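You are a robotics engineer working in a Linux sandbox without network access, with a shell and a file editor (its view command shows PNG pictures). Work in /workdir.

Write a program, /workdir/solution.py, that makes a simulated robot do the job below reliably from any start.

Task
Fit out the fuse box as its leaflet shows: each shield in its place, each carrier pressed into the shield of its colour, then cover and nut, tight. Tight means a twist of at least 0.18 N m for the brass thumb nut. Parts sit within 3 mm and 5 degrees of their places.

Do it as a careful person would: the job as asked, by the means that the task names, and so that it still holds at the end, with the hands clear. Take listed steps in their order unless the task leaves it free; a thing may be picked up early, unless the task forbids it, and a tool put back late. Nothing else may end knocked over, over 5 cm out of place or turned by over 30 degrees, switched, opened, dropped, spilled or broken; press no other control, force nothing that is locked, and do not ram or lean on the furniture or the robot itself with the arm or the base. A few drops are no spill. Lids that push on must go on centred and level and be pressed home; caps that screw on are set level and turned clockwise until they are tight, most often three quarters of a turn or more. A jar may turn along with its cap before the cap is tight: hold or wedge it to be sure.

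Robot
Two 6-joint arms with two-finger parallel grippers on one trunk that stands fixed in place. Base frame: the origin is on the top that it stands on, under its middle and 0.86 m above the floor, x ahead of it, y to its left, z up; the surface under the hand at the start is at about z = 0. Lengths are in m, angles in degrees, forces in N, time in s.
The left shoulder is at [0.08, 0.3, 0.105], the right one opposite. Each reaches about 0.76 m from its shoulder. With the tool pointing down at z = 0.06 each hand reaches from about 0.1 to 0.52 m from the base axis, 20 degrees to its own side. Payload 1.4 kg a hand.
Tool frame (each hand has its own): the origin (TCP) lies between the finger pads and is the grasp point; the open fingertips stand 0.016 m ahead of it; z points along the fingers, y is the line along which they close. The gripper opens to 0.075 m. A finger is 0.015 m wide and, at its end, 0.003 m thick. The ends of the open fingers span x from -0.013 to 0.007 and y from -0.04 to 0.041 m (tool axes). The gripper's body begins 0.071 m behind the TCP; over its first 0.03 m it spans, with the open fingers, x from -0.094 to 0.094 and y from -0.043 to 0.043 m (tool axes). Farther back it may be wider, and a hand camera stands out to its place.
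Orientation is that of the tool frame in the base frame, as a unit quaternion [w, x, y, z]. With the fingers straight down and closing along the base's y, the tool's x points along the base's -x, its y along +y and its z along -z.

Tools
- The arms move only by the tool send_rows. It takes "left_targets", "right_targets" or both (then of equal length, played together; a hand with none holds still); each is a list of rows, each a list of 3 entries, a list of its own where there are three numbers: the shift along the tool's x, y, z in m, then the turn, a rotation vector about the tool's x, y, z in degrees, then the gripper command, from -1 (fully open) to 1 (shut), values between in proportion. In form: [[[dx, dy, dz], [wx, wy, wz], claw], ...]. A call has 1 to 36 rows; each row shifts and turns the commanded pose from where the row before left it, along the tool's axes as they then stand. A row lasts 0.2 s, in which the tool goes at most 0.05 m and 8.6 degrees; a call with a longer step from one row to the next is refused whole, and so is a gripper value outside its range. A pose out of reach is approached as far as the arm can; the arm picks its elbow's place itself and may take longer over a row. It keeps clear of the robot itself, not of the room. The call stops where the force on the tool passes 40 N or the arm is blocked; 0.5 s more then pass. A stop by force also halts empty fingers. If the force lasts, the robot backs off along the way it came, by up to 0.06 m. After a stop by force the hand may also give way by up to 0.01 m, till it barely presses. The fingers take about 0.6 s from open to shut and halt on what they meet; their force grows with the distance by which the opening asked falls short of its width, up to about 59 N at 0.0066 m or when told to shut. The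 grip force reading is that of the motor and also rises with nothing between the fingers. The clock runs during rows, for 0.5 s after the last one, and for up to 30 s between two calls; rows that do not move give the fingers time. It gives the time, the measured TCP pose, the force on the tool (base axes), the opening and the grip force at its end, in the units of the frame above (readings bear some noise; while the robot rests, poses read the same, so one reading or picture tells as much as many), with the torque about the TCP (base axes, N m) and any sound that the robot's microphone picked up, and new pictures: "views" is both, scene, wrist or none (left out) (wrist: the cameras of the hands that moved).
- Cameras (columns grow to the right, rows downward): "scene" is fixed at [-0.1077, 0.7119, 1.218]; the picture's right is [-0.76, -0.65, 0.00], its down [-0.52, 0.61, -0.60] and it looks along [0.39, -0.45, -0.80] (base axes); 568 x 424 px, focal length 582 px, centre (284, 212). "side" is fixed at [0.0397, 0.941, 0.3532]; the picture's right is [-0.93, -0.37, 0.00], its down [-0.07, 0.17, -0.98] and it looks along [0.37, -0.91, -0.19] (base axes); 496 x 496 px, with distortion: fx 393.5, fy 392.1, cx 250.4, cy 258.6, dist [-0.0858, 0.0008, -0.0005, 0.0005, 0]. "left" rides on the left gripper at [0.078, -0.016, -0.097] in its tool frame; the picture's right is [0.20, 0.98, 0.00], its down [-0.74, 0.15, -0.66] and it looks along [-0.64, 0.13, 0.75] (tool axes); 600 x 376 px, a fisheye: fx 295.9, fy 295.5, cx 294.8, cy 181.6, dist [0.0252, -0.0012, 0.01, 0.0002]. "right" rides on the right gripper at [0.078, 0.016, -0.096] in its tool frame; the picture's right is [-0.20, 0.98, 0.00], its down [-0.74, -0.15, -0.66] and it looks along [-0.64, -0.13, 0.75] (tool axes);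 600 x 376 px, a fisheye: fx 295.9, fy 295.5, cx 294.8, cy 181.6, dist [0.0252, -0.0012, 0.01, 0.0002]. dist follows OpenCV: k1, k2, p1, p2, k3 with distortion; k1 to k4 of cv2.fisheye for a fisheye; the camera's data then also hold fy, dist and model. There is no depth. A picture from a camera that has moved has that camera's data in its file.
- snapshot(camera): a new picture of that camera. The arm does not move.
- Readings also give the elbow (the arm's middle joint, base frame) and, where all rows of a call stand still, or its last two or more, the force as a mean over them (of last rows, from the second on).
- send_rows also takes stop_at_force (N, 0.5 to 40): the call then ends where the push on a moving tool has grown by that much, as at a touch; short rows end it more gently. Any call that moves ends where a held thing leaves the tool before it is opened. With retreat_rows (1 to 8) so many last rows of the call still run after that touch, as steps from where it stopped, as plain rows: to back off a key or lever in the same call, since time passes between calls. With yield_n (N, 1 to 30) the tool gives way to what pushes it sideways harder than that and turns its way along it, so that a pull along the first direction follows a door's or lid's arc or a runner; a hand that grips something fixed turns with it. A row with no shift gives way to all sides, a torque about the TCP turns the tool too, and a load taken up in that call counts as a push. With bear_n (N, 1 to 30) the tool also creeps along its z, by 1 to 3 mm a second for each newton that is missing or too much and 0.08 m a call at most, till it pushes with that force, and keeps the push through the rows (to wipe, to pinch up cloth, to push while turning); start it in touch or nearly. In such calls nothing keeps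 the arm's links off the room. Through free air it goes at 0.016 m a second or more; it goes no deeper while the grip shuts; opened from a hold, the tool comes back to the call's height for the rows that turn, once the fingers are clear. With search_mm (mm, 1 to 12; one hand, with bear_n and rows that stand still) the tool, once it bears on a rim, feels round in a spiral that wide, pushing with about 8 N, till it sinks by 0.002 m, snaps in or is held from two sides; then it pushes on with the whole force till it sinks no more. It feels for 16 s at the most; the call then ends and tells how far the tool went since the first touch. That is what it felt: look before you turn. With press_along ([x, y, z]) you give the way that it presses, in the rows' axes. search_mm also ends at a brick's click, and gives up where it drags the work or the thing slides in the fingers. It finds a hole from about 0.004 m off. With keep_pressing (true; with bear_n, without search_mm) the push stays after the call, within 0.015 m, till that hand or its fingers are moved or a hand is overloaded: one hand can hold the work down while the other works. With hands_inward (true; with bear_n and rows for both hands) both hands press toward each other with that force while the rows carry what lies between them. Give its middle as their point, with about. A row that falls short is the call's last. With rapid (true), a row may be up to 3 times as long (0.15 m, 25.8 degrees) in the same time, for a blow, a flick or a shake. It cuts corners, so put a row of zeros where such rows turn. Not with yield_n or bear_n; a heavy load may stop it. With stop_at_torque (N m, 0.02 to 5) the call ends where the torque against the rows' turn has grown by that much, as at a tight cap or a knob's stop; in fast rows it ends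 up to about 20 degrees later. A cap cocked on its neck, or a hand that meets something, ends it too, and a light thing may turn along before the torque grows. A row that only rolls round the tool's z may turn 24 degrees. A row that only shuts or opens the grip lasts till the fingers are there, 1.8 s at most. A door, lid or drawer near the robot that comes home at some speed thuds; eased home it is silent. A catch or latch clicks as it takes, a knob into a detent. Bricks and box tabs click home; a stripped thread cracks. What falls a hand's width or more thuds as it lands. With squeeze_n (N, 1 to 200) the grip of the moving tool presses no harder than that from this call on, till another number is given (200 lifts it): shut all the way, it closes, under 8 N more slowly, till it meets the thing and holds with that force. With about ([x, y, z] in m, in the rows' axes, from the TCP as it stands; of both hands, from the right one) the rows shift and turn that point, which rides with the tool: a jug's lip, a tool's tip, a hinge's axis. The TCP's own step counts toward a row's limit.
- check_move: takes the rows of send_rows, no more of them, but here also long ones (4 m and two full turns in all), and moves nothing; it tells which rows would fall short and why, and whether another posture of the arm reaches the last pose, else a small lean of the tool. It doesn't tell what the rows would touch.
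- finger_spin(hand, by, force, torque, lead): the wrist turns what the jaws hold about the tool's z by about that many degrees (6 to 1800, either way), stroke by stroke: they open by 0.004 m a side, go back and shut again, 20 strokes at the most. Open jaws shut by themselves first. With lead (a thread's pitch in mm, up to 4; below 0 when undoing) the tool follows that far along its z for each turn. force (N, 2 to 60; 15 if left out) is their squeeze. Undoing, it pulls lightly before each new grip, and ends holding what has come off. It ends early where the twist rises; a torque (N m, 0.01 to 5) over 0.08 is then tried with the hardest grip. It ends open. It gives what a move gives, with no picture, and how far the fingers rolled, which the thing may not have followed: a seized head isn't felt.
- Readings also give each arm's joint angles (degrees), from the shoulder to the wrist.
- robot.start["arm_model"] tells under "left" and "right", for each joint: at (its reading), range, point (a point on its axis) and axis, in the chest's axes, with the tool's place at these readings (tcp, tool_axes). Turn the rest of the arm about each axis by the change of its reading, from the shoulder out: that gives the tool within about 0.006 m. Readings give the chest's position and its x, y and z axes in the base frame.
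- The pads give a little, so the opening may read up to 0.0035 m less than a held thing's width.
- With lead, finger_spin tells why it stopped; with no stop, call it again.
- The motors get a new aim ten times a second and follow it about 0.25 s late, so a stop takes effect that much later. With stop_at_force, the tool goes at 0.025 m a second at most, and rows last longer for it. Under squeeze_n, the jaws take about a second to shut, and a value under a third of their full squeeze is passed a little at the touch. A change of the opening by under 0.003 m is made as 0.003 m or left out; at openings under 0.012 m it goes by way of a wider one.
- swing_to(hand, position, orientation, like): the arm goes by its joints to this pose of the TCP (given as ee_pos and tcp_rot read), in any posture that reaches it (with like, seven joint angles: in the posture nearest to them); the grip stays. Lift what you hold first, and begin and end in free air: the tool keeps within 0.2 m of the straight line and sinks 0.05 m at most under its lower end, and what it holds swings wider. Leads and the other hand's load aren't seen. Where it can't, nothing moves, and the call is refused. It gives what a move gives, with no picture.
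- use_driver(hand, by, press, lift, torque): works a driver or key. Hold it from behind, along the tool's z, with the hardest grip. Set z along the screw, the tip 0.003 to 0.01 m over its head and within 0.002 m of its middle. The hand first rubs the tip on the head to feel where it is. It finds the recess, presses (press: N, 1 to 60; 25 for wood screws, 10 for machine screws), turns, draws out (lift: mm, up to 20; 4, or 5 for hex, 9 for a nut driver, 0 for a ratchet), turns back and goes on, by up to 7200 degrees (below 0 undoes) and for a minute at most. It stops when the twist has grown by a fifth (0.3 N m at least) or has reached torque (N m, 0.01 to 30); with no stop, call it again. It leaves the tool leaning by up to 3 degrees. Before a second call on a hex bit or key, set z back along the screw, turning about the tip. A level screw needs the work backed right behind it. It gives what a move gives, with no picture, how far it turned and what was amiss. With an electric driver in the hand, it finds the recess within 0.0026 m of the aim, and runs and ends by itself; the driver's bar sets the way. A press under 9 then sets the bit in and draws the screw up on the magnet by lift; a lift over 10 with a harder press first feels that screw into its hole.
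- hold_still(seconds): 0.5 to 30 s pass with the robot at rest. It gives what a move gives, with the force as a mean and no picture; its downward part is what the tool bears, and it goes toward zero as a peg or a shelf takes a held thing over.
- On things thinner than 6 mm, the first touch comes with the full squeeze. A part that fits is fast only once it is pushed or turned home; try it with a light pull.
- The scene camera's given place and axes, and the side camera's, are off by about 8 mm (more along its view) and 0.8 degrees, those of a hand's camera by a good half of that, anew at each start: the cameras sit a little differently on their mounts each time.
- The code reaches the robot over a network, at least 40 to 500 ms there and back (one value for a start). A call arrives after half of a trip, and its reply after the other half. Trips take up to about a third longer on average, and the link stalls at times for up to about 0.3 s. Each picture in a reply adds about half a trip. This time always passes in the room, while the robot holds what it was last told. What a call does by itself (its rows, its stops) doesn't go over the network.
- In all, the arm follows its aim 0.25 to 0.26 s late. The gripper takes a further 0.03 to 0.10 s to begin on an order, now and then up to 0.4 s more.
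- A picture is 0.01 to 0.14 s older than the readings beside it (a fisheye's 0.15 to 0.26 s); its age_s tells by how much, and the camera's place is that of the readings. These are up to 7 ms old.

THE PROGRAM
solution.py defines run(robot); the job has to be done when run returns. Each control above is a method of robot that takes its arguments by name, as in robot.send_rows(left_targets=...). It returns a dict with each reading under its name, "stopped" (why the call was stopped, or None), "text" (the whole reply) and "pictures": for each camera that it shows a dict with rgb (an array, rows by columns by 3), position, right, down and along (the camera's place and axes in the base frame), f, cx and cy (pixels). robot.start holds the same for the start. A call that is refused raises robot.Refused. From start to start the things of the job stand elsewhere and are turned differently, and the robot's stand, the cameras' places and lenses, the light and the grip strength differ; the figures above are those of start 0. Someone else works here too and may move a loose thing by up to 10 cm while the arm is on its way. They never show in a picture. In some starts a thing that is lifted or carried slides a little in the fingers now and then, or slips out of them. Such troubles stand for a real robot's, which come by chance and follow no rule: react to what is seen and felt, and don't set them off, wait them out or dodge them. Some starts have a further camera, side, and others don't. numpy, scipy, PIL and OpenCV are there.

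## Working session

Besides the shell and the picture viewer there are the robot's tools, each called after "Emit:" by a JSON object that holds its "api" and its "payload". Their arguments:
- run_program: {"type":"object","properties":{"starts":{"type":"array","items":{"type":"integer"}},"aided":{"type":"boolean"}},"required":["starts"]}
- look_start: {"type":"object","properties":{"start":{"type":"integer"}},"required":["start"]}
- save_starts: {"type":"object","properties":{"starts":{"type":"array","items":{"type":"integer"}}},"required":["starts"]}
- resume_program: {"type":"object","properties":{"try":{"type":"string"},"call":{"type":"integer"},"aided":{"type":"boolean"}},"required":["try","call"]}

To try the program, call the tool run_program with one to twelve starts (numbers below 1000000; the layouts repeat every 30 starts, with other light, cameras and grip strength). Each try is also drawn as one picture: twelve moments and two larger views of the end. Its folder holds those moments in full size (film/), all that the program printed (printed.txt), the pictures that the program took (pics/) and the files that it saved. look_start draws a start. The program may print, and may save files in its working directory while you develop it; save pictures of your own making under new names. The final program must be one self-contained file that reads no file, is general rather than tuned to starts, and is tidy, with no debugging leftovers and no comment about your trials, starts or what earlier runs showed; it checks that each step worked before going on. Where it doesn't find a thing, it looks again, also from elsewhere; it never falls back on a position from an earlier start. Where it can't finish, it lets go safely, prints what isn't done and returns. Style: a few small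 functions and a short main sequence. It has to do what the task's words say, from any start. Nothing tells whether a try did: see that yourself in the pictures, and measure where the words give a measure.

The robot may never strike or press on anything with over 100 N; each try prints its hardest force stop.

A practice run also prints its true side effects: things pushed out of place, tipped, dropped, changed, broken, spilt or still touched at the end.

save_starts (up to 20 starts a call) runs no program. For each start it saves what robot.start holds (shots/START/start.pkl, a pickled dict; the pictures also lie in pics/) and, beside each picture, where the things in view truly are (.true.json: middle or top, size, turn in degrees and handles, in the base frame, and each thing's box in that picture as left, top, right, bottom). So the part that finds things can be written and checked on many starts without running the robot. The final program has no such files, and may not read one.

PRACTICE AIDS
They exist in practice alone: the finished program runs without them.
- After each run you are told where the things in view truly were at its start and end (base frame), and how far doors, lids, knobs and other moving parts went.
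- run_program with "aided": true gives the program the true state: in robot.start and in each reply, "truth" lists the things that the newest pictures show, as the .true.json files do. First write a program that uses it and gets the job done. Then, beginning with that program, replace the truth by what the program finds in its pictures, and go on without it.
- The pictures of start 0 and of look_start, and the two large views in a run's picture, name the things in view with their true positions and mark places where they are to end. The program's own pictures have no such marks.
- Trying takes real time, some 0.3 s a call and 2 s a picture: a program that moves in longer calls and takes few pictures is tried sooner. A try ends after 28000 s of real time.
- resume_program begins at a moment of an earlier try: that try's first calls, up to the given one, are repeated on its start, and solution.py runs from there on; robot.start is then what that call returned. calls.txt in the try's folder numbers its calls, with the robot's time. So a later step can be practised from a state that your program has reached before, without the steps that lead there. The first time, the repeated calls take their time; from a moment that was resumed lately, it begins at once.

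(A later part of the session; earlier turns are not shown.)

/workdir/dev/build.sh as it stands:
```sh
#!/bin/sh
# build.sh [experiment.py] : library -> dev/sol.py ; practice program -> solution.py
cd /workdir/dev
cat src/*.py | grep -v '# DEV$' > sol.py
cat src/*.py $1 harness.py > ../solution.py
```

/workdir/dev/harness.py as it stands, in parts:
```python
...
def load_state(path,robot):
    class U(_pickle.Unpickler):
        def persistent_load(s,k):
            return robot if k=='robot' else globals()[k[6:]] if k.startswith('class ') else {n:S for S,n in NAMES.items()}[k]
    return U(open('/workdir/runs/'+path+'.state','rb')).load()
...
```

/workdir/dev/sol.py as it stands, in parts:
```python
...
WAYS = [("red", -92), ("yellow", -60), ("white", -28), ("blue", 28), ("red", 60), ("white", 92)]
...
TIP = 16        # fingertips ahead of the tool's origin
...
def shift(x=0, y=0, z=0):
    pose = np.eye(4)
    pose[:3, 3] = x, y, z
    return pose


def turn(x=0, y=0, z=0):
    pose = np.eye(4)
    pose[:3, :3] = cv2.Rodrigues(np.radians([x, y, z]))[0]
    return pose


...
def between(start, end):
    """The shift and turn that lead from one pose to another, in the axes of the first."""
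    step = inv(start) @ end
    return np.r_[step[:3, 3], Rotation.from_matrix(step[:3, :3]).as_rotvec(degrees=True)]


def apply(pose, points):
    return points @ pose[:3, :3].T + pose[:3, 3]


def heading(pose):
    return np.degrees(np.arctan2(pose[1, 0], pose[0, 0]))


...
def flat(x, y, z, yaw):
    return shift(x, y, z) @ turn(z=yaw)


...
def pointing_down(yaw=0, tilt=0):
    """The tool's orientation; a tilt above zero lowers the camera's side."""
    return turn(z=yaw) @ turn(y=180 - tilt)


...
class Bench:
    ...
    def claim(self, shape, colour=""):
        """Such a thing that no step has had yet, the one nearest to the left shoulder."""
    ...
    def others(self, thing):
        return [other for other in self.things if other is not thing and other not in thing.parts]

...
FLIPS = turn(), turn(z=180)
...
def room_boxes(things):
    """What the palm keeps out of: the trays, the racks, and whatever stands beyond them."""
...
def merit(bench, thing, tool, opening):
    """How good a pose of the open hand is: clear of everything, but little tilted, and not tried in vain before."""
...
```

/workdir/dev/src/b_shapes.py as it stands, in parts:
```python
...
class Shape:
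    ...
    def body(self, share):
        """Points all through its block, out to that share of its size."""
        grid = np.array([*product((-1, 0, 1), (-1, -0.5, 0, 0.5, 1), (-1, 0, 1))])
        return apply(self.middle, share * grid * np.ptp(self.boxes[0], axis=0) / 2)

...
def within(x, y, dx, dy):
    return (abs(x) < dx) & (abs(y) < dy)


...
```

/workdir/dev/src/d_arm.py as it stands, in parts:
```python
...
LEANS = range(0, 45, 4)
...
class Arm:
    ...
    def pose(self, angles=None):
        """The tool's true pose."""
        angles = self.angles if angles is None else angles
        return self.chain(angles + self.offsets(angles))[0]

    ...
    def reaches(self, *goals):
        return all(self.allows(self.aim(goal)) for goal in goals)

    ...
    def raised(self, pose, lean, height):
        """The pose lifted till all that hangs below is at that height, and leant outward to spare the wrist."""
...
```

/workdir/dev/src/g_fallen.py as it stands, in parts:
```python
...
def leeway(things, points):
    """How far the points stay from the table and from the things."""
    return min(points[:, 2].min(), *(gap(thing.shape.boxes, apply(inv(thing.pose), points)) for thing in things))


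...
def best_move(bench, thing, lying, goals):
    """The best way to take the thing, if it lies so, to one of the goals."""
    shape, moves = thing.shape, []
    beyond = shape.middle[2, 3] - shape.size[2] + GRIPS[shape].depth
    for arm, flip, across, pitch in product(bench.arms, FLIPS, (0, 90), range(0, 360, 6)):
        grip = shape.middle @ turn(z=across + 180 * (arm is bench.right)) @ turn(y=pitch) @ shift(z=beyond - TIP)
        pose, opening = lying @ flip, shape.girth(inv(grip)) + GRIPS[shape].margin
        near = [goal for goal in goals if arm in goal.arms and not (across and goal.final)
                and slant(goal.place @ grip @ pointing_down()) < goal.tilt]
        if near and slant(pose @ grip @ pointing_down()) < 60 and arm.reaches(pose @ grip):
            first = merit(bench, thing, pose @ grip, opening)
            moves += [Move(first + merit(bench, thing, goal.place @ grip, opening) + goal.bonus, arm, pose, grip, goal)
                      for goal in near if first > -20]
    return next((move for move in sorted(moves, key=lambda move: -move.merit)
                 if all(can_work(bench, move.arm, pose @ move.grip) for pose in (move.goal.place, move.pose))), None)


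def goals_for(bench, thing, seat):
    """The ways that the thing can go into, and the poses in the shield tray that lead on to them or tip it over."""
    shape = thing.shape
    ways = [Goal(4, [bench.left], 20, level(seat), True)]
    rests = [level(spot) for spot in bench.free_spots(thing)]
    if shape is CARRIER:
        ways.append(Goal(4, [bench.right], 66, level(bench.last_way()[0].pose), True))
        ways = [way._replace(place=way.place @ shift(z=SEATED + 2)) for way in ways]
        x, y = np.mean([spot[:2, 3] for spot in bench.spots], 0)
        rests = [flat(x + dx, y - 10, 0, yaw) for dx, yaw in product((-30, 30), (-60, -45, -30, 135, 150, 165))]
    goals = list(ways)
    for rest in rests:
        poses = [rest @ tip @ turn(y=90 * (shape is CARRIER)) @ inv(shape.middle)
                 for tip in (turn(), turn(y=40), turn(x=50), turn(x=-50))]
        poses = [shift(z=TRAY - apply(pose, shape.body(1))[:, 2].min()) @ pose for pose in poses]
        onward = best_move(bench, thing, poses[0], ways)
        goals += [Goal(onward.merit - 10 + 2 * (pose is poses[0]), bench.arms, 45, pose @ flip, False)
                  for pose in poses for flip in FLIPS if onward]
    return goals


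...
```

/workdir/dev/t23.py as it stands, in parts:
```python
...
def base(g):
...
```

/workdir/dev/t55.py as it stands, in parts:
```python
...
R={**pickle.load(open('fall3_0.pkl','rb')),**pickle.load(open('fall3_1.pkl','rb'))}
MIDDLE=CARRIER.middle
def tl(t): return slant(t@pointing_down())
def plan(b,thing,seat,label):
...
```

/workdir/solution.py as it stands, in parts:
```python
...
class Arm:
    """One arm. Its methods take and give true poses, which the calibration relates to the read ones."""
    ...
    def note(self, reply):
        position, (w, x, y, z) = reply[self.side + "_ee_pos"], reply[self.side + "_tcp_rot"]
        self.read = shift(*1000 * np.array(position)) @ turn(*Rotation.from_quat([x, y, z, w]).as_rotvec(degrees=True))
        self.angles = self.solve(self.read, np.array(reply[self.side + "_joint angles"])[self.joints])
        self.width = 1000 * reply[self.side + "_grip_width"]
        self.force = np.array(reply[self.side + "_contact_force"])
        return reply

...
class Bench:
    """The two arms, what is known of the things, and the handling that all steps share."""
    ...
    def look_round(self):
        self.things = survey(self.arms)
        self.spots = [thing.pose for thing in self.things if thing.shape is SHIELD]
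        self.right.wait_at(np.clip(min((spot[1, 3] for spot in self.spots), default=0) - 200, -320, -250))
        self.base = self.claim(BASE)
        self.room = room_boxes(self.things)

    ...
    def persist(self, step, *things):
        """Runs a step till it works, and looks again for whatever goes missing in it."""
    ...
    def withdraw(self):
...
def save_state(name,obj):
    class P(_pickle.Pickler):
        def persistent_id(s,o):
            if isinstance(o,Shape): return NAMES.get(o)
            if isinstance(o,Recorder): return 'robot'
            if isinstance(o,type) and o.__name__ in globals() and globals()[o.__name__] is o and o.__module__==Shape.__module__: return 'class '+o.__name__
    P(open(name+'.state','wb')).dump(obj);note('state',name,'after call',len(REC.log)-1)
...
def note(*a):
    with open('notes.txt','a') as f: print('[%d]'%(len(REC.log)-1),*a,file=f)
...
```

```bash
cd /workdir/dev; cat > t59.py <<'E'
from t55 import *
for c in drops.TOPPLED:
    if (c[0][-3:],c[1]) not in (('211',2),('213',2)): continue
    run,n,name,at=c[:4];b=load_state(f'{run}/drop{n}')
    thing=min((t for t in b.things if str(t)==name),key=lambda t:norm(t.pose[:3,3]-at));thing.pose=R[c[0],c[1]][0][1];thing.tried=[]
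    b.room=room_boxes(load_state(c[0]+'/survey').things);print(b.room[1,0])
    for arm,flip,across,pitch in product(b.arms,FLIPS,(0,90),range(0,360,6)):
        grip=MIDDLE@turn(z=across+180*(arm is b.right))@turn(y=pitch)@shift(z=2-TIP);t=thing.pose@flip@grip
        if tl(t)<60 and arm.reaches(t):
            m=merit(b,thing,t,51)
            if m>-40: print(arm.side,across,'tilt %.0f yaw %.0f m %.1f'%(tl(t),heading(t@pointing_down()),m),[arm.reaches(shift(z=up)@t@turn(y=s)) for up in (0,35) for s in (-4,4)],[l for l in LEANS if arm.reaches(arm.raised(t,l,125))])
E
OMP_NUM_THREADS=1 python t59.py
```

```text
[ 443.1 -500.     0. ]
left 0 tilt 54 yaw -90 m -37.8 [True, True, True, True] [0, 4, 8, 12, 16, 20, 24, 28, 32, 36, 40, 44]
left 0 tilt 48 yaw -90 m -37.7 [True, True, True, True] [0, 4, 8, 12, 16, 20, 24, 28, 32, 36, 40, 44]
left 0 tilt 42 yaw -89 m -36.9 [True, True, True, True] [0, 4, 8, 12, 16, 20, 24, 28, 32, 36, 40, 44]
left 0 tilt 36 yaw -89 m -30.6 [True, True, True, True] [4, 8, 12, 16, 20, 24, 28, 32, 36, 40, 44]
left 0 tilt 30 yaw -89 m -27.3 [True, True, True, True] [8, 12, 16, 20, 24, 28, 32, 36, 40, 44]
left 0 tilt 24 yaw -89 m -27.2 [True, False, True, False] [12, 16, 20, 24, 28, 32, 36, 40, 44]
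right 0 tilt 12 yaw -88 m -23.7 [True, True, True, True] [4, 8, 12, 16, 20, 24, 28, 32, 36, 40, 44]
right 0 tilt 6 yaw -88 m -29.8 [True, True, True, True] [4, 8, 12, 16, 20, 24, 28, 32, 36, 40, 44]
right 0 tilt 1 yaw -88 m -36.5 [True, True, True, True] [0, 4, 8, 12, 16, 20, 24, 28, 32, 36, 40, 44]
right 0 tilt 42 yaw 93 m -36.6 [True, True, True, True] [0, 4, 8, 12, 16, 20, 24, 28, 32, 36, 40, 44]
right 0 tilt 36 yaw 93 m -35.8 [True, True, True, True] [0, 4, 8, 12, 16, 20, 24, 28, 32, 36, 40, 44]
right 0 tilt 30 yaw 93 m -35.2 [True, True, True, True] [0, 4, 8, 12, 16, 20, 24, 28, 32, 36, 40, 44]
right 0 tilt 24 yaw 92 m -34.7 [True, True, True, True] [0, 4, 8, 12, 16, 20, 24, 28, 32, 36, 40, 44]
right 0 tilt 18 yaw 92 m -33.5 [True, True, True, True] [0, 4, 8, 12, 16, 20, 24, 28, 32, 36, 40, 44]
right 0 tilt 12 yaw 92 m -24.0 [True, True, True, True] [0, 4, 8, 12, 16, 20, 24, 28, 32, 36, 40, 44]
right 0 tilt 6 yaw 92 m -30.1 [True, True, True, True] [0, 4, 8, 12, 16, 20, 24, 28, 32, 36, 40, 44]
right 0 tilt 1 yaw 92 m -37.0 [True, True, True, True] [4, 8, 12, 16, 20, 24, 28, 32, 36, 40, 44]
[ 444. -500.    0.]
left 0 tilt 43 yaw -79 m -39.0 [True, True, True, True] [0, 4, 8, 12, 16, 20, 24, 28, 32, 36, 40, 44]
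left 0 tilt 37 yaw -79 m -32.6 [True, True, True, True] [0, 4, 8, 12, 16, 20, 24, 28, 32, 36, 40, 44]
left 0 tilt 31 yaw -79 m -28.2 [True, True, True, True] [0, 4, 8, 12, 16, 20, 24, 28, 32, 36, 40, 44]
left 0 tilt 25 yaw -79 m -29.4 [True, True, True, True] [0, 4, 8, 12, 16, 20, 24, 28, 32, 36, 40, 44]
left 0 tilt 19 yaw -79 m -27.9 [True, True, True, True] [8, 12, 16, 20, 24, 28, 32, 36, 40, 44]
left 0 tilt 13 yaw -79 m -24.7 [True, True, True, False] [12, 16, 20, 24, 28, 32, 36, 40, 44]
right 0 tilt 7 yaw -80 m -30.7 [True, True, False, True] [12, 16, 20, 24, 28, 32, 36, 40, 44]
right 0 tilt 1 yaw -80 m -37.4 [True, True, False, True] [12, 16, 20, 24, 28, 32, 36, 40, 44]
right 0 tilt 17 yaw 100 m -33.1 [True, True, True, True] [8, 12, 16, 20, 24, 28, 32, 36, 40, 44]
right 0 tilt 11 yaw 100 m -26.3 [True, True, True, False] [12, 16, 20, 24, 28, 32, 36, 40, 44]
right 0 tilt 5 yaw 100 m -32.4 [True, True, False, False] [12, 16, 20, 24, 28, 32, 36, 40, 44]
```

```bash
cd /workdir/dev; sed -i 's/if first > -20\]/if first > -45]/' src/g_fallen.py; ./build.sh x_slip.py; cat > t60.py <<'E'
from t55 import *
rng=np.random.default_rng(int(sys.argv[1]))
for run in ('031_start218','031_start215','031_start217'):
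  for trial in range(5):
    b=load_state(run+'/survey');k=rng.integers(0,6);sh=[]
    for way,(colour,x) in enumerate(WAYS[:k+1]):
        s=b.claim(SHIELD,colour);sh.append(s)
        if way<k: s.pose=b.base.pose@shift(x=x);b.base.parts[s]=shift(x=x)
    while True:
        x,y=rng.uniform(120,420),rng.uniform(-120,330);kind=rng.choice(['flat','flat','edge','end'],p=[.3,.3,.3,.1])
        onb=within(*between(b.base.pose,shift(x,y))[:2]+(0,14),121,51)
        P=flat(x,y,0,rng.uniform(-180,180))@{'flat':turn(),'edge':turn(y=90),'end':turn(x=90)}[kind]@inv(SHIELD.middle)
        P=shift(z=(40 if onb else 0 if y>50 else 4)-apply(P,SHIELD.body(1))[:,2].min())@P
        if leeway(b.others(s),apply(P,SHIELD.body(1)))>-0.1: break
    s.pose=P;plan(b,s,b.base.pose@shift(x=WAYS[k][1]),f'{run[-3:]} way{k+1} {kind} yaw {heading(P):.0f}')
E
export OMP_NUM_THREADS=1; (timeout 550 python t60.py 0 > f0.log 2>&1 &) ; timeout 550 python t60.py 1 > f1.log 2>&1; sleep 10; cat f0.log f1.log | sed 's/  */ /g' | cut -c1-250
```

```text
218 way6 flat yaw 113 [ 200.9 -101.6 10. ] right ends tilt 0 yaw -67 m 3.0 -> lay [341. -5.3] slant 0 tilt 0 m 3.0 left ends tilt 0 yaw -90 m 3.0 -> way tilt 0 m 1.5 5s
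218 way4 flat yaw 131 [130.1 208.3 6. ] left ends tilt 0 yaw -49 m 3.0 -> way tilt 0 m 1.5 2s
218 way1 flat yaw -135 [209.9 70.2 6. ] left ends tilt 0 yaw -135 m 3.0 -> way tilt 0 m 1.5 1s
218 way4 edge yaw 54 [419.2 321.4 13. ] left ends tilt 6 yaw 54 m -43.0 -> lay [196.8 -57.1] slant 40 tilt 44 m -12.8 left ends tilt 0 yaw -90 m 3.0 -> way tilt 0 m 1.5 2s
218 way6 edge yaw 9 [236.7 -59.2 17. ] left ends tilt 18 yaw 9 m 2.9 -> lay [269.1 -56.8] slant 40 tilt 32 m 2.8 left ends tilt 0 yaw -90 m 3.0 -> way tilt 0 m 1.5 3s
215 way5 edge yaw 156 [213.1 98.6 13. ] right ends tilt 36 yaw -24 m 2.7 -> lay [256.4 -58. ] slant 40 tilt 14 m 3.0 left ends tilt 0 yaw -91 m 3.0 -> way tilt 0 m 1.5 3s
215 way4 flat yaw -58 [291.5 24.8 46. ] left ends tilt 0 yaw -58 m 3.0 -> way tilt 0 m 1.5 2s
215 way3 flat yaw 44 [237.5 280.6 6. ] left ends tilt 0 yaw 44 m 3.0 -> way tilt 0 m 1.5 2s
215 way1 flat yaw 136 [369.8 234.2 6. ] left ends tilt 18 yaw -44 m -7.6 -> way tilt 18 m -0.4 1s
215 way1 flat yaw -18 [137.6 31.3 10. ] left ends tilt 0 yaw -18 m 3.0 -> way tilt 0 m 1.5 1s
217 way6 flat yaw -109 [189.2 -96.6 10. ] right ends tilt 0 yaw 71 m 3.0 -> lay [266.5 -57.8] slant 0 tilt 0 m 3.0 left ends tilt 0 yaw -89 m 3.0 -> way tilt 0 m 1.5 5s
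217 way5 flat yaw 62 [147.2 141.1 6. ] right side tilt 0 yaw 152 m 3.0 -> lay [266.5 -57.8] slant 0 tilt 0 m 3.0 left ends tilt 0 yaw -89 m 3.0 -> way tilt 0 m 1.5 4s
217 way6 flat yaw 46 [402.6 44.3 10. ] left ends tilt 12 yaw -134 m 3.0 -> way tilt 12 m 0.0 3s
217 way2 end yaw -0 [398.1 78.2 23. ] right side tilt 24 yaw 90 m -6.9 -> lay [198.6 -59. ] slant 50 tilt 16 m 2.9 left ends tilt 0 yaw -89 m 3.0 -> way tilt 0 m 1.5 2s
217 way1 end yaw -14 [306.1 327.8 23. ] left side tilt 18 yaw -104 m 2.9 -> lay [189.4 -59.1] slant 50 tilt 22 m 2.9 left ends tilt 0 yaw -89 m 3.0 -> way tilt 0 m 1.5 1s
218 way3 end yaw -68 [405.1 -55.1 27. ] left side tilt 18 yaw -158 m 2.9 -> lay [264.1 -5.3] slant 50 tilt 22 m 2.9 left ends tilt 0 yaw -90 m 3.0 -> way tilt 0 m 1.5 2s
218 way4 flat yaw -61 [128.3 219.1 6. ] left ends tilt 0 yaw -61 m 3.0 -> way tilt 0 m 1.5 2s
218 way3 flat yaw -35 [211. 84.1 6. ] left side tilt 12 yaw -125 m -2.3 -> lay [268.7 -5.3] slant 0 tilt 12 m 3.0 left ends tilt 0 yaw -90 m 3.0 -> way tilt 0 m 1.5 3s
218 way5 edge yaw -79 [181. -2. 17.] right ends tilt 30 yaw 101 m 2.8 -> lay [269.1 -56.8] slant 40 tilt 20 m 2.9 left ends tilt 0 yaw -90 m 3.0 -> way tilt 0 m 1.5 3s
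218 way3 end yaw 6 [203.1 -47.7 27. ] right side tilt 18 yaw 96 m 2.9 -> lay [201.5 -60.9] slant 50 tilt 22 m 2.9 left ends tilt 0 yaw -90 m 3.0 -> way tilt 0 m 1.5 2s
215 way3 edge yaw 41 [154.8 160.6 13. ] left ends tilt 18 yaw 41 m -1.7 -> lay [ 255.8 -113.6] slant 40 tilt 32 m 2.0 left ends tilt 12 yaw -91 m 3.0 -> way tilt 12 m 0.0 2s
215 way5 flat yaw -158 [131.9 117.9 6. ] left ends tilt 0 yaw -158 m 3.0 -> way tilt 0 m 1.5 2s
215 way6 flat yaw -86 [312.4 263.7 6. ] left ends tilt 6 yaw 94 m -0.2 -> way tilt 6 m 0.8 2s
215 way3 edge yaw -127 [272.8 109.9 53. ] left ends tilt 24 yaw -127 m 2.9 -> lay [256.4 -58. ] slant 40 tilt 26 m 2.9 left ends tilt 0 yaw -91 m 3.0 -> way tilt 0 m 1.5 2s
215 way6 flat yaw 128 [360.7 -33.9 10. ] left ends tilt 6 yaw -52 m 3.0 -> way tilt 6 m 0.8 3s
217 way5 edge yaw -79 [313.7 204. 13. ] right ends tilt 36 yaw 101 m -3.0 -> lay [266.5 -54. ] slant 40 tilt 14 m 3.0 left ends tilt 0 yaw -89 m 3.0 -> way tilt 0 m 1.5 3s
217 way6 edge yaw 167 [184.6 167.7 53. ] STUCK
217 way6 end yaw 118 [127.3 183.1 23. ] left side tilt 6 yaw -152 m 3.0 -> lay [261.9 -57.9] slant 50 tilt 34 m 2.8 left ends tilt 0 yaw -89 m 3.0 -> way tilt 0 m 1.5 3s
217 way1 flat yaw 117 [183.5 254.1 46. ] left ends tilt 0 yaw -63 m 3.0 -> way tilt 0 m 1.5 1s
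217 way3 edge yaw -116 [232.5 22.5 17. ] left ends tilt 24 yaw -116 m 2.9 -> lay [264.8 1.6] slant 40 tilt 26 m 2.9 left ends tilt 0 yaw -89 m 3.0 -> way tilt 0 m 1.5 2s
```

```bash
cd /workdir/dev; sed -i 's/for tip in (turn(), turn(y=40), turn(x=50), turn(x=-50))\]/for tip in (turn(), turn(y=40), turn(y=-40), turn(x=50), turn(x=-50))]/' src/g_fallen.py; cat > x_slip.py <<'E'

_send = Arm.send
PLAN = {}
def _slipping(arm, poses, **options):
    thing = arm.load
    plan = PLAN.get(thing)
    if not plan or plan[0] != arm.side or options:
        return _send(arm, poses, **options)
    k = plan[1]
    if k >= len(poses) - 1:
        plan[1] -= len(poses) - 1
        return _send(arm, poses, **options)
    del PLAN[thing]
    poses = (poses + [poses[-1]] * 2)[:min(k + 3, 36)]
    rows = arm.rows(poses)
    for row in rows[arm.side + '_targets'][min(k, 33):]: row[2] = -0.75 if thing.shape is not COVER else -1
    arm.note(arm.robot.send_rows(**rows))
    arm.command = poses[-1]
    note('DROP', thing, arm.side, arm.pose()[:3, 3])
    arm.grip(0)
Arm.send = _slipping


def trial(bench, step, thing, *more, sides=('left',), chance=1):
    if RNG.random() < chance:
        PLAN[thing] = [RNG.choice(sides), int(RNG.integers(3, 24))]
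    try:
        bench.persist(step, thing, *more)
        note('RESULT ok', thing, 'nodrop' * (thing in PLAN))
    except (Amiss, Stuck, REC.Refused) as trouble:
        note('RESULT failed', thing, trouble)
        raise
    finally:
        PLAN.clear()


def run(robot):
    global RNG, print
    print = lambda *a: None if 'Trying' in str(a[0]) else __import__('builtins').print(*a)
    RNG = np.random.default_rng(int(_os.getcwd().split('start')[-1]))
    bench = Bench(robot)
    try:
        bench.look_round()
        save_state('survey', bench)
        shields = []
        for colour, x in WAYS:
            shields.append(bench.claim(SHIELD, colour))
            trial(bench, fit_shield, shields[-1], x, chance=CHANCE[0])
        save_state('shields', bench)
        for way in (3, 2, 1, 5, 4, 6)[:COUNT]:
            trial(bench, fit_carrier, bench.claim(CARRIER, WAYS[way - 1][0]), shields[way - 1], sides=['left', 'right'] if way < 6 else ['right'], chance=CHANCE[1])
            save_state('way%d' % way, bench)
        if COUNT == 6:
            trial(bench, fit_cover, bench.claim(COVER), chance=CHANCE[2])
            save_state('cover', bench)
            trial(bench, fit_nut, bench.claim(NUT), sides=['left', 'right'], chance=CHANCE[3])
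    except (Amiss, Stuck, robot.Refused) as trouble:
        print('Stopped', trouble)
    bench.withdraw()
COUNT, CHANCE = 3, (0.7, 0.8, 0, 0)
E
./build.sh x_slip.py; cd ..; python -c "import ast;ast.parse(open('solution.py').read())"
```

```text
(no output)
```

Emit:
{"api": "run_program", "payload": {"starts": [219,220,221,222,223,224,225,226], "aided": true}}

```text
start 219: the program ran to its end; ended at 53 s after 32 calls; force stops 0; side effects: none; picture: runs/032_start219/film.png
truly, at the start (base frame, m): fuse box base middle [0.273, 0.14, 0.044], turned -82.0 degrees; red fuse shield middle [0.33, -0.113, 0.01], turned -90.0 degrees; yellow fuse shield middle [0.258, -0.058, 0.01], turned -90.0 degrees; white fuse shield middle [0.402, -0.113, 0.01], turned -90.0 degrees; blue fuse shield middle [0.402, -0.058, 0.01], turned -90.0 degrees; red fuse shield middle [0.258, -0.113, 0.01], turned -90.0 degrees; white fuse shield middle [0.33, -0.058, 0.01], turned -90.0 degrees; fuse box cover middle [0.462, 0.147, 0.023], turned -90.0 degrees; red fuse carrier middle [0.367, -0.231, 0.029], turned -92.0 degrees; yellow fuse carrier middle [0.445, -0.288, 0.029], turned -92.0 degrees; white fuse carrier middle [0.285, -0.283, 0.029], turned -92.0 degrees; blue fuse carrier middle [0.287, -0.228, 0.029], turned -92.0 degrees; red fuse carrier middle [0.447, -0.234, 0.029], turned -92.0 degrees; white fuse carrier middle [0.365, -0.286, 0.029], turned -92.0 degrees; brass thumb nut middle [0.229, -0.254, 0.011], turned -92.0 degrees; carrier tray middle [0.341, -0.257, 0.013], turned -92.0 degrees
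truly, at the end (base frame, m): fuse box base middle [0.349, 0.159, 0.044], turned -84.0 degrees; red fuse shield middle [0.33, -0.113, 0.01], turned -90.0 degrees; yellow fuse shield middle [0.258, -0.058, 0.01], turned -90.0 degrees; white fuse shield middle [0.402, -0.113, 0.01], turned -90.0 degrees; blue fuse shield middle [0.402, -0.058, 0.01], turned -90.0 degrees; red fuse shield middle [0.258, -0.113, 0.01], turned -90.0 degrees; white fuse shield middle [0.33, -0.058, 0.01], turned -90.0 degrees; fuse box cover middle [0.462, 0.147, 0.023], turned -90.0 degrees; red fuse carrier middle [0.367, -0.231, 0.029], turned -92.0 degrees; yellow fuse carrier middle [0.445, -0.288, 0.029], turned -92.0 degrees; white fuse carrier middle [0.285, -0.283, 0.029], turned -92.0 degrees; blue fuse carrier middle [0.287, -0.228, 0.029], turned -92.0 degrees; red fuse carrier middle [0.447, -0.234, 0.029], turned -92.0 degrees; white fuse carrier middle [0.365, -0.286, 0.029], turned -92.0 degrees; brass thumb nut middle [0.229, -0.254, 0.011], turned -92.0 degrees; kitchen scale tare button middle [0.234, 0.335, 0.019], slid to -0.0 (shut 0.0, open 0.002)
truly, parts that move: kitchen scale tare button slides from 0 (shut) to 2 (open) mm: -0 at the start, -0 to -0 on the way, -0 at the end
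Traceback (most recent call last):
  File "solution.py", line 1593, in run
    try: _main(rec)
         ~~~~~^^^^^
  File "solution.py", line 1538, in run
    bench.look_round()
    ~~~~~~~~~~~~~~~~^^
  File "solution.py", line 834, in look_round
    self.things = survey(self.arms)
                  ~~~~~~^^^^^^^^^^^
  File "solution.py", line 783, in survey
    else: note('dropped', thing, thing.pose[:3, 3], '%.2f' % evidence[thing])  # DEV
          ~~~~^^^^^^^^^^^^^^^^^^^^^^^^^^^^^^^^^^^^^^^^^^^^^^^^^^^^^^^^^^^^^^^
  File "solution.py", line 1588, in note
    with open('notes.txt','a') as f: print('[%d]'%(len(REC.log)-1),*a,file=f)
                                     ~~~~~^^^^^^^^^^^^^^^^^^^^^^^^^^^^^^^^^^^
TypeError: run.<locals>.<lambda>() got an unexpected keyword argument 'file'
calls 33 cpu 63 real 273

start 220: the program ran to its end; ended at 56 s after 32 calls; force stops 0; side effects: none; picture: runs/032_start220/film.png
truly, at the start (base frame, m): fuse box base middle [0.259, 0.186, 0.044], turned -91.0 degrees; red fuse shield middle [0.28, -0.063, 0.01], turned -90.0 degrees; yellow fuse shield middle [0.208, -0.008, 0.01], turned -90.0 degrees; white fuse shield middle [0.352, -0.063, 0.01], turned -90.0 degrees; blue fuse shield middle [0.352, -0.008, 0.01], turned -90.0 degrees; red fuse shield middle [0.208, -0.063, 0.01], turned -90.0 degrees; white fuse shield middle [0.28, -0.008, 0.01], turned -90.0 degrees; fuse box cover middle [0.411, 0.219, 0.023], turned -92.0 degrees; red fuse carrier middle [0.286, -0.172, 0.029], turned -90.0 degrees; yellow fuse carrier middle [0.367, -0.227, 0.029], turned -90.0 degrees; white fuse carrier middle [0.207, -0.227, 0.029], turned -90.0 degrees; blue fuse carrier middle [0.206, -0.172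, 0.029], turned -90.0 degrees; red fuse carrier middle [0.366, -0.172, 0.029], turned -90.0 degrees; white fuse carrier middle [0.287, -0.227, 0.029], turned -90.0 degrees; brass thumb nut middle [0.149, -0.2, 0.011], turned -90.0 degrees; carrier tray middle [0.261, -0.2, 0.013], turned -90.0 degrees
truly, at the end (base frame, m): fuse box base middle [0.259, 0.186, 0.044], turned -91.0 degrees; red fuse shield middle [0.28, -0.063, 0.01], turned -90.0 degrees; yellow fuse shield middle [0.208, -0.008, 0.01], turned -90.0 degrees; white fuse shield middle [0.352, -0.063, 0.01], turned -90.0 degrees; blue fuse shield middle [0.352, -0.008, 0.01], turned -90.0 degrees; red fuse shield middle [0.208, -0.063, 0.01], turned -90.0 degrees; white fuse shield middle [0.28, -0.008, 0.01], turned -90.0 degrees; fuse box cover middle [0.411, 0.219, 0.023], turned -92.0 degrees; red fuse carrier middle [0.286, -0.172, 0.029], turned -90.0 degrees; yellow fuse carrier middle [0.367, -0.227, 0.029], turned -90.0 degrees; white fuse carrier middle [0.207, -0.227, 0.029], turned -90.0 degrees; blue fuse carrier middle [0.206, -0.172, 0.029], turned -90.0 degrees; red fuse carrier middle [0.366, -0.172, 0.029], turned -90.0 degrees; white fuse carrier middle [0.287, -0.227, 0.029], turned -90.0 degrees; brass thumb nut middle [0.149, -0.2, 0.011], turned -90.0 degrees; carrier tray middle [0.261, -0.2, 0.013], turned -90.0 degrees
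Traceback (most recent call last):
  File "solution.py", line 1593, in run
    try: _main(rec)
         ~~~~~^^^^^
  File "solution.py", line 1538, in run
    bench.look_round()
    ~~~~~~~~~~~~~~~~^^
  File "solution.py", line 834, in look_round
    self.things = survey(self.arms)
                  ~~~~~~^^^^^^^^^^^
  File "solution.py", line 783, in survey
    else: note('dropped', thing, thing.pose[:3, 3], '%.2f' % evidence[thing])  # DEV
          ~~~~^^^^^^^^^^^^^^^^^^^^^^^^^^^^^^^^^^^^^^^^^^^^^^^^^^^^^^^^^^^^^^^
  File "solution.py", line 1588, in note
    with open('notes.txt','a') as f: print('[%d]'%(len(REC.log)-1),*a,file=f)
                                     ~~~~~^^^^^^^^^^^^^^^^^^^^^^^^^^^^^^^^^^^
TypeError: run.<locals>.<lambda>() got an unexpected keyword argument 'file'
calls 33 cpu 65 real 280

start 221: the program ran to its end; ended at 56 s after 32 calls; force stops 0; side effects: none; picture: runs/032_start221/film.png
truly, at the start (base frame, m): fuse box base middle [0.324, 0.136, 0.044], turned -93.0 degrees; red fuse shield middle [0.33, -0.113, 0.01], turned -90.0 degrees; yellow fuse shield middle [0.258, -0.058, 0.01], turned -90.0 degrees; white fuse shield middle [0.402, -0.113, 0.01], turned -90.0 degrees; blue fuse shield middle [0.402, -0.058, 0.01], turned -90.0 degrees; red fuse shield middle [0.258, -0.113, 0.01], turned -90.0 degrees; white fuse shield middle [0.33, -0.058, 0.01], turned -90.0 degrees; fuse box cover middle [0.467, 0.146, 0.023], turned -87.0 degrees; red fuse carrier middle [0.354, -0.22, 0.029], turned -88.0 degrees; yellow fuse carrier middle [0.436, -0.272, 0.029], turned -88.0 degrees; white fuse carrier middle [0.276, -0.277, 0.029], turned -88.0 degrees; blue fuse carrier middle [0.274, -0.222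, 0.029], turned -88.0 degrees; red fuse carrier middle [0.434, -0.217, 0.029], turned -88.0 degrees; white fuse carrier middle [0.356, -0.275, 0.029], turned -88.0 degrees; brass thumb nut middle [0.218, -0.251, 0.011], turned -88.0 degrees; carrier tray middle [0.33, -0.248, 0.013], turned -88.0 degrees
truly, at the end (base frame, m): fuse box base middle [0.324, 0.136, 0.044], turned -93.0 degrees; red fuse shield middle [0.33, -0.113, 0.01], turned -90.0 degrees; yellow fuse shield middle [0.258, -0.058, 0.01], turned -90.0 degrees; white fuse shield middle [0.402, -0.113, 0.01], turned -90.0 degrees; blue fuse shield middle [0.402, -0.058, 0.01], turned -90.0 degrees; red fuse shield middle [0.258, -0.113, 0.01], turned -90.0 degrees; white fuse shield middle [0.33, -0.058, 0.01], turned -90.0 degrees; fuse box cover middle [0.467, 0.146, 0.023], turned -87.0 degrees; red fuse carrier middle [0.354, -0.22, 0.029], turned -88.0 degrees; yellow fuse carrier middle [0.436, -0.272, 0.029], turned -88.0 degrees; white fuse carrier middle [0.276, -0.277, 0.029], turned -88.0 degrees; blue fuse carrier middle [0.274, -0.222, 0.029], turned -88.0 degrees; red fuse carrier middle [0.434, -0.217, 0.029], turned -88.0 degrees; white fuse carrier middle [0.356, -0.275, 0.029], turned -88.0 degrees; brass thumb nut middle [0.218, -0.251, 0.011], turned -88.0 degrees; kitchen scale tare button middle [0.234, 0.335, 0.019], slid to -0.0 (shut 0.0, open 0.002)
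truly, parts that move: kitchen scale tare button slides from 0 (shut) to 2 (open) mm: -0 at the start, -0 to -0 on the way, -0 at the end
Traceback (most recent call last):
  File "solution.py", line 1593, in run
    try: _main(rec)
         ~~~~~^^^^^
  File "solution.py", line 1538, in run
    bench.look_round()
    ~~~~~~~~~~~~~~~~^^
  File "solution.py", line 834, in look_round
    self.things = survey(self.arms)
                  ~~~~~~^^^^^^^^^^^
  File "solution.py", line 783, in survey
    else: note('dropped', thing, thing.pose[:3, 3], '%.2f' % evidence[thing])  # DEV
          ~~~~^^^^^^^^^^^^^^^^^^^^^^^^^^^^^^^^^^^^^^^^^^^^^^^^^^^^^^^^^^^^^^^
  File "solution.py", line 1588, in note
    with open('notes.txt','a') as f: print('[%d]'%(len(REC.log)-1),*a,file=f)
                                     ~~~~~^^^^^^^^^^^^^^^^^^^^^^^^^^^^^^^^^^^
TypeError: run.<locals>.<lambda>() got an unexpected keyword argument 'file'
calls 33 cpu 63 real 277

start 222: the program ran to its end; ended at 60 s after 32 calls; force stops 0; side effects: none; picture: runs/032_start222/film.png
truly, at the start (base frame, m): fuse box base middle [0.267, 0.187, 0.044], turned -88.0 degrees; red fuse shield middle [0.28, -0.063, 0.01], turned -90.0 degrees; yellow fuse shield middle [0.208, -0.008, 0.01], turned -90.0 degrees; white fuse shield middle [0.352, -0.063, 0.01], turned -90.0 degrees; blue fuse shield middle [0.352, -0.008, 0.01], turned -90.0 degrees; red fuse shield middle [0.208, -0.063, 0.01], turned -90.0 degrees; white fuse shield middle [0.28, -0.008, 0.01], turned -90.0 degrees; fuse box cover middle [0.406, 0.204, 0.023], turned -91.0 degrees; red fuse carrier middle [0.303, -0.178, 0.029], turned -89.0 degrees; yellow fuse carrier middle [0.384, -0.232, 0.029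], turned -89.0 degrees; white fuse carrier middle [0.224, -0.233, 0.029], turned -89.0 degrees; blue fuse carrier middle [0.223, -0.178, 0.029], turned -89.0 degrees; red fuse carrier middle [0.383, -0.177, 0.029], turned -89.0 degrees; white fuse carrier middle [0.304, -0.233, 0.029], turned -89.0 degrees; brass thumb nut middle [0.166, -0.207, 0.011], turned -89.0 degrees; carrier tray middle [0.278, -0.205, 0.013], turned -89.0 degrees
truly, at the end (base frame, m): fuse box base middle [0.267, 0.187, 0.044], turned -88.0 degrees; red fuse shield middle [0.28, -0.063, 0.01], turned -90.0 degrees; yellow fuse shield middle [0.208, -0.008, 0.01], turned -90.0 degrees; white fuse shield middle [0.352, -0.063, 0.01], turned -90.0 degrees; blue fuse shield middle [0.352, -0.008, 0.01], turned -90.0 degrees; red fuse shield middle [0.208, -0.063, 0.01], turned -90.0 degrees; white fuse shield middle [0.28, -0.008, 0.01], turned -90.0 degrees; fuse box cover middle [0.406, 0.204, 0.023], turned -91.0 degrees; red fuse carrier middle [0.303, -0.178, 0.029], turned -89.0 degrees; yellow fuse carrier middle [0.384, -0.232, 0.029], turned -89.0 degrees; white fuse carrier middle [0.224, -0.233, 0.029], turned -89.0 degrees; blue fuse carrier middle [0.223, -0.178, 0.029], turned -89.0 degrees; red fuse carrier middle [0.383, -0.177, 0.029], turned -89.0 degrees; white fuse carrier middle [0.304, -0.233, 0.029], turned -89.0 degrees; brass thumb nut middle [0.166, -0.207, 0.011], turned -89.0 degrees; carrier tray middle [0.278, -0.205, 0.013], turned -89.0 degrees
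Traceback (most recent call last):
  File "solution.py", line 1593, in run
    try: _main(rec)
         ~~~~~^^^^^
  File "solution.py", line 1538, in run
    bench.look_round()
    ~~~~~~~~~~~~~~~~^^
  File "solution.py", line 834, in look_round
    self.things = survey(self.arms)
                  ~~~~~~^^^^^^^^^^^
  File "solution.py", line 783, in survey
    else: note('dropped', thing, thing.pose[:3, 3], '%.2f' % evidence[thing])  # DEV
          ~~~~^^^^^^^^^^^^^^^^^^^^^^^^^^^^^^^^^^^^^^^^^^^^^^^^^^^^^^^^^^^^^^^
  File "solution.py", line 1588, in note
    with open('notes.txt','a') as f: print('[%d]'%(len(REC.log)-1),*a,file=f)
                                     ~~~~~^^^^^^^^^^^^^^^^^^^^^^^^^^^^^^^^^^^
TypeError: run.<locals>.<lambda>() got an unexpected keyword argument 'file'
calls 33 cpu 64 real 278

start 223: the program ran to its end; ended at 53 s after 32 calls; force stops 0; side effects: none; picture: runs/032_start223/film.png
truly, at the start (base frame, m): fuse box base middle [0.211, 0.193, 0.044], turned -93.0 degrees; red fuse shield middle [0.28, -0.063, 0.01], turned -90.0 degrees; yellow fuse shield middle [0.208, -0.008, 0.01], turned -90.0 degrees; white fuse shield middle [0.352, -0.063, 0.01], turned -90.0 degrees; blue fuse shield middle [0.352, -0.008, 0.01], turned -90.0 degrees; red fuse shield middle [0.208, -0.063, 0.01], turned -90.0 degrees; white fuse shield middle [0.28, -0.008, 0.01], turned -90.0 degrees; fuse box cover middle [0.413, 0.21, 0.023], turned -89.0 degrees; red fuse carrier middle [0.31, -0.182, 0.029], turned -89.0 degrees; yellow fuse carrier middle [0.391, -0.235, 0.029], turned -89.0 degrees; white fuse carrier middle [0.231, -0.238, 0.029], turned -89.0 degrees; blue fuse carrier middle [0.23, -0.183,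 0.029], turned -89.0 degrees; red fuse carrier middle [0.39, -0.18, 0.029], turned -89.0 degrees; white fuse carrier middle [0.311, -0.237, 0.029], turned -89.0 degrees; brass thumb nut middle [0.173, -0.211, 0.011], turned -89.0 degrees; carrier tray middle [0.285, -0.209, 0.013], turned -89.0 degrees
truly, at the end (base frame, m): fuse box base middle [0.211, 0.193, 0.044], turned -93.0 degrees; red fuse shield middle [0.28, -0.063, 0.01], turned -90.0 degrees; yellow fuse shield middle [0.208, -0.008, 0.01], turned -90.0 degrees; white fuse shield middle [0.352, -0.063, 0.01], turned -90.0 degrees; blue fuse shield middle [0.352, -0.008, 0.01], turned -90.0 degrees; red fuse shield middle [0.208, -0.063, 0.01], turned -90.0 degrees; white fuse shield middle [0.28, -0.008, 0.01], turned -90.0 degrees; fuse box cover middle [0.413, 0.21, 0.023], turned -89.0 degrees; red fuse carrier middle [0.31, -0.182, 0.029], turned -89.0 degrees; yellow fuse carrier middle [0.391, -0.235, 0.029], turned -89.0 degrees; white fuse carrier middle [0.231, -0.238, 0.029], turned -89.0 degrees; blue fuse carrier middle [0.23, -0.183, 0.029], turned -89.0 degrees; red fuse carrier middle [0.39, -0.18, 0.029], turned -89.0 degrees; white fuse carrier middle [0.311, -0.237, 0.029], turned -89.0 degrees; brass thumb nut middle [0.173, -0.211, 0.011], turned -89.0 degrees; carrier tray middle [0.285, -0.209, 0.013], turned -89.0 degrees
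Traceback (most recent call last):
  File "solution.py", line 1593, in run
    try: _main(rec)
         ~~~~~^^^^^
  File "solution.py", line 1538, in run
    bench.look_round()
    ~~~~~~~~~~~~~~~~^^
  File "solution.py", line 834, in look_round
    self.things = survey(self.arms)
                  ~~~~~~^^^^^^^^^^^
  File "solution.py", line 783, in survey
    else: note('dropped', thing, thing.pose[:3, 3], '%.2f' % evidence[thing])  # DEV
          ~~~~^^^^^^^^^^^^^^^^^^^^^^^^^^^^^^^^^^^^^^^^^^^^^^^^^^^^^^^^^^^^^^^
  File "solution.py", line 1588, in note
    with open('notes.txt','a') as f: print('[%d]'%(len(REC.log)-1),*a,file=f)
                                     ~~~~~^^^^^^^^^^^^^^^^^^^^^^^^^^^^^^^^^^^
TypeError: run.<locals>.<lambda>() got an unexpected keyword argument 'file'
calls 33 cpu 65 real 277

start 224: the program ran to its end; ended at 60 s after 32 calls; force stops 0; side effects: none; picture: runs/032_start224/film.png
truly, at the start (base frame, m): fuse box base middle [0.245, 0.145, 0.044], turned -96.0 degrees; red fuse shield middle [0.28, -0.113, 0.01], turned -90.0 degrees; yellow fuse shield middle [0.208, -0.058, 0.01], turned -90.0 degrees; white fuse shield middle [0.352, -0.113, 0.01], turned -90.0 degrees; blue fuse shield middle [0.352, -0.058, 0.01], turned -90.0 degrees; red fuse shield middle [0.208, -0.113, 0.01], turned -90.0 degrees; white fuse shield middle [0.28, -0.058, 0.01], turned -90.0 degrees; fuse box cover middle [0.42, 0.158, 0.023], turned -85.0 degrees; red fuse carrier middle [0.318, -0.224, 0.029], turned -90.0 degrees; yellow fuse carrier middle [0.397, -0.279, 0.029], turned -90.0 degrees; white fuse carrier middle [0.237, -0.278, 0.029], turned -90.0 degrees; blue fuse carrier middle [0.238, -0.223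, 0.029], turned -90.0 degrees; red fuse carrier middle [0.398, -0.224, 0.029], turned -90.0 degrees; white fuse carrier middle [0.317, -0.279, 0.029], turned -90.0 degrees; brass thumb nut middle [0.181, -0.25, 0.011], turned -90.0 degrees; carrier tray middle [0.293, -0.251, 0.013], turned -90.0 degrees
truly, at the end (base frame, m): fuse box base middle [0.245, 0.145, 0.044], turned -96.0 degrees; red fuse shield middle [0.28, -0.113, 0.01], turned -90.0 degrees; yellow fuse shield middle [0.208, -0.058, 0.01], turned -90.0 degrees; white fuse shield middle [0.352, -0.113, 0.01], turned -90.0 degrees; blue fuse shield middle [0.352, -0.058, 0.01], turned -90.0 degrees; red fuse shield middle [0.208, -0.113, 0.01], turned -90.0 degrees; white fuse shield middle [0.28, -0.058, 0.01], turned -90.0 degrees; fuse box cover middle [0.42, 0.158, 0.023], turned -85.0 degrees; red fuse carrier middle [0.318, -0.224, 0.029], turned -90.0 degrees; yellow fuse carrier middle [0.397, -0.279, 0.029], turned -90.0 degrees; white fuse carrier middle [0.237, -0.278, 0.029], turned -90.0 degrees; blue fuse carrier middle [0.238, -0.223, 0.029], turned -90.0 degrees; red fuse carrier middle [0.398, -0.224, 0.029], turned -90.0 degrees; white fuse carrier middle [0.317, -0.279, 0.029], turned -90.0 degrees; brass thumb nut middle [0.181, -0.25, 0.011], turned -90.0 degrees; carrier tray middle [0.293, -0.251, 0.013], turned -90.0 degrees
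truly, parts that move: kitchen scale tare button slides from 0 (shut) to 2 (open) mm: -0 at the start, -0 to -0 on the way, -0 at the end
Traceback (most recent call last):
  File "solution.py", line 1593, in run
    try: _main(rec)
         ~~~~~^^^^^
  File "solution.py", line 1538, in run
    bench.look_round()
    ~~~~~~~~~~~~~~~~^^
  File "solution.py", line 834, in look_round
    self.things = survey(self.arms)
                  ~~~~~~^^^^^^^^^^^
  File "solution.py", line 783, in survey
    else: note('dropped', thing, thing.pose[:3, 3], '%.2f' % evidence[thing])  # DEV
          ~~~~^^^^^^^^^^^^^^^^^^^^^^^^^^^^^^^^^^^^^^^^^^^^^^^^^^^^^^^^^^^^^^^
  File "solution.py", line 1588, in note
    with open('notes.txt','a') as f: print('[%d]'%(len(REC.log)-1),*a,file=f)
                                     ~~~~~^^^^^^^^^^^^^^^^^^^^^^^^^^^^^^^^^^^
TypeError: run.<locals>.<lambda>() got an unexpected keyword argument 'file'
calls 33 cpu 63 real 277

start 225: the program ran to its end; ended at 68 s after 32 calls; force stops 0; side effects: none; picture: runs/032_start225/film.png
truly, at the start (base frame, m): fuse box base middle [0.222, 0.185, 0.044], turned -89.0 degrees; red fuse shield middle [0.28, -0.063, 0.01], turned -90.0 degrees; yellow fuse shield middle [0.208, -0.008, 0.01], turned -90.0 degrees; white fuse shield middle [0.352, -0.063, 0.01], turned -90.0 degrees; blue fuse shield middle [0.352, -0.008, 0.01], turned -90.0 degrees; red fuse shield middle [0.208, -0.063, 0.01], turned -90.0 degrees; white fuse shield middle [0.28, -0.008, 0.01], turned -90.0 degrees; fuse box cover middle [0.415, 0.219, 0.023], turned -86.0 degrees; red fuse carrier middle [0.308, -0.181, 0.029], turned -91.0 degrees; yellow fuse carrier middle [0.387, -0.237, 0.029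], turned -91.0 degrees; white fuse carrier middle [0.227, -0.234, 0.029], turned -91.0 degrees; blue fuse carrier middle [0.228, -0.179, 0.029], turned -91.0 degrees; red fuse carrier middle [0.388, -0.182, 0.029], turned -91.0 degrees; white fuse carrier middle [0.307, -0.236, 0.029], turned -91.0 degrees; brass thumb nut middle [0.17, -0.206, 0.011], turned -91.0 degrees; carrier tray middle [0.282, -0.208, 0.013], turned -91.0 degrees
truly, at the end (base frame, m): fuse box base middle [0.222, 0.185, 0.044], turned -89.0 degrees; red fuse shield middle [0.28, -0.063, 0.01], turned -90.0 degrees; yellow fuse shield middle [0.208, -0.008, 0.01], turned -90.0 degrees; white fuse shield middle [0.352, -0.063, 0.01], turned -90.0 degrees; blue fuse shield middle [0.352, -0.008, 0.01], turned -90.0 degrees; red fuse shield middle [0.208, -0.063, 0.01], turned -90.0 degrees; white fuse shield middle [0.28, -0.008, 0.01], turned -90.0 degrees; fuse box cover middle [0.415, 0.219, 0.023], turned -86.0 degrees; red fuse carrier middle [0.308, -0.181, 0.029], turned -91.0 degrees; yellow fuse carrier middle [0.387, -0.237, 0.029], turned -91.0 degrees; white fuse carrier middle [0.227, -0.234, 0.029], turned -91.0 degrees; blue fuse carrier middle [0.228, -0.179, 0.029], turned -91.0 degrees; red fuse carrier middle [0.388, -0.182, 0.029], turned -91.0 degrees; white fuse carrier middle [0.307, -0.236, 0.029], turned -91.0 degrees; brass thumb nut middle [0.17, -0.206, 0.011], turned -91.0 degrees; carrier tray middle [0.282, -0.208, 0.013], turned -91.0 degrees
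Traceback (most recent call last):
  File "solution.py", line 1593, in run
    try: _main(rec)
         ~~~~~^^^^^
  File "solution.py", line 1538, in run
    bench.look_round()
    ~~~~~~~~~~~~~~~~^^
  File "solution.py", line 834, in look_round
    self.things = survey(self.arms)
                  ~~~~~~^^^^^^^^^^^
  File "solution.py", line 783, in survey
    else: note('dropped', thing, thing.pose[:3, 3], '%.2f' % evidence[thing])  # DEV
          ~~~~^^^^^^^^^^^^^^^^^^^^^^^^^^^^^^^^^^^^^^^^^^^^^^^^^^^^^^^^^^^^^^^
  File "solution.py", line 1588, in note
    with open('notes.txt','a') as f: print('[%d]'%(len(REC.log)-1),*a,file=f)
                                     ~~~~~^^^^^^^^^^^^^^^^^^^^^^^^^^^^^^^^^^^
TypeError: run.<locals>.<lambda>() got an unexpected keyword argument 'file'
calls 33 cpu 60 real 285

start 226: the program ran to its end; ended at 61 s after 32 calls; force stops 0; side effects: none; picture: runs/032_start226/film.png
truly, at the start (base frame, m): fuse box base middle [0.209, 0.195, 0.044], turned -87.0 degrees; red fuse shield middle [0.28, -0.063, 0.01], turned -90.0 degrees; yellow fuse shield middle [0.208, -0.008, 0.01], turned -90.0 degrees; white fuse shield middle [0.352, -0.063, 0.01], turned -90.0 degrees; blue fuse shield middle [0.352, -0.008, 0.01], turned -90.0 degrees; red fuse shield middle [0.208, -0.063, 0.01], turned -90.0 degrees; white fuse shield middle [0.28, -0.008, 0.01], turned -90.0 degrees; fuse box cover middle [0.395, 0.185, 0.023], turned -90.0 degrees; red fuse carrier middle [0.329, -0.175, 0.029], turned -86.0 degrees; yellow fuse carrier middle [0.413, -0.225, 0.029], turned -86.0 degrees; white fuse carrier middle [0.253, -0.236, 0.029], turned -86.0 degrees; blue fuse carrier middle [0.25, -0.181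, 0.029], turned -86.0 degrees; red fuse carrier middle [0.409, -0.17, 0.029], turned -86.0 degrees; white fuse carrier middle [0.333, -0.23, 0.029], turned -86.0 degrees; brass thumb nut middle [0.195, -0.213, 0.011], turned -86.0 degrees; carrier tray middle [0.306, -0.205, 0.013], turned -86.0 degrees
truly, at the end (base frame, m): fuse box base middle [0.209, 0.195, 0.044], turned -87.0 degrees; red fuse shield middle [0.28, -0.063, 0.01], turned -90.0 degrees; yellow fuse shield middle [0.208, -0.008, 0.01], turned -90.0 degrees; white fuse shield middle [0.352, -0.063, 0.01], turned -90.0 degrees; blue fuse shield middle [0.352, -0.008, 0.01], turned -90.0 degrees; red fuse shield middle [0.208, -0.063, 0.01], turned -90.0 degrees; white fuse shield middle [0.28, -0.008, 0.01], turned -90.0 degrees; fuse box cover middle [0.395, 0.185, 0.023], turned -90.0 degrees; red fuse carrier middle [0.329, -0.175, 0.029], turned -86.0 degrees; yellow fuse carrier middle [0.413, -0.225, 0.029], turned -86.0 degrees; white fuse carrier middle [0.253, -0.236, 0.029], turned -86.0 degrees; blue fuse carrier middle [0.25, -0.181, 0.029], turned -86.0 degrees; red fuse carrier middle [0.409, -0.17, 0.029], turned -86.0 degrees; white fuse carrier middle [0.333, -0.23, 0.029], turned -86.0 degrees; brass thumb nut middle [0.195, -0.213, 0.011], turned -86.0 degrees; carrier tray middle [0.306, -0.205, 0.013], turned -86.0 degrees
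Traceback (most recent call last):
  File "solution.py", line 1593, in run
    try: _main(rec)
         ~~~~~^^^^^
  File "solution.py", line 1538, in run
    bench.look_round()
    ~~~~~~~~~~~~~~~~^^
  File "solution.py", line 834, in look_round
    self.things = survey(self.arms)
                  ~~~~~~^^^^^^^^^^^
  File "solution.py", line 783, in survey
    else: note('dropped', thing, thing.pose[:3, 3], '%.2f' % evidence[thing])  # DEV
          ~~~~^^^^^^^^^^^^^^^^^^^^^^^^^^^^^^^^^^^^^^^^^^^^^^^^^^^^^^^^^^^^^^^
  File "solution.py", line 1588, in note
    with open('notes.txt','a') as f: print('[%d]'%(len(REC.log)-1),*a,file=f)
                                     ~~~~~^^^^^^^^^^^^^^^^^^^^^^^^^^^^^^^^^^^
TypeError: run.<locals>.<lambda>() got an unexpected keyword argument 'file'
calls 33 cpu 61 real 271
```

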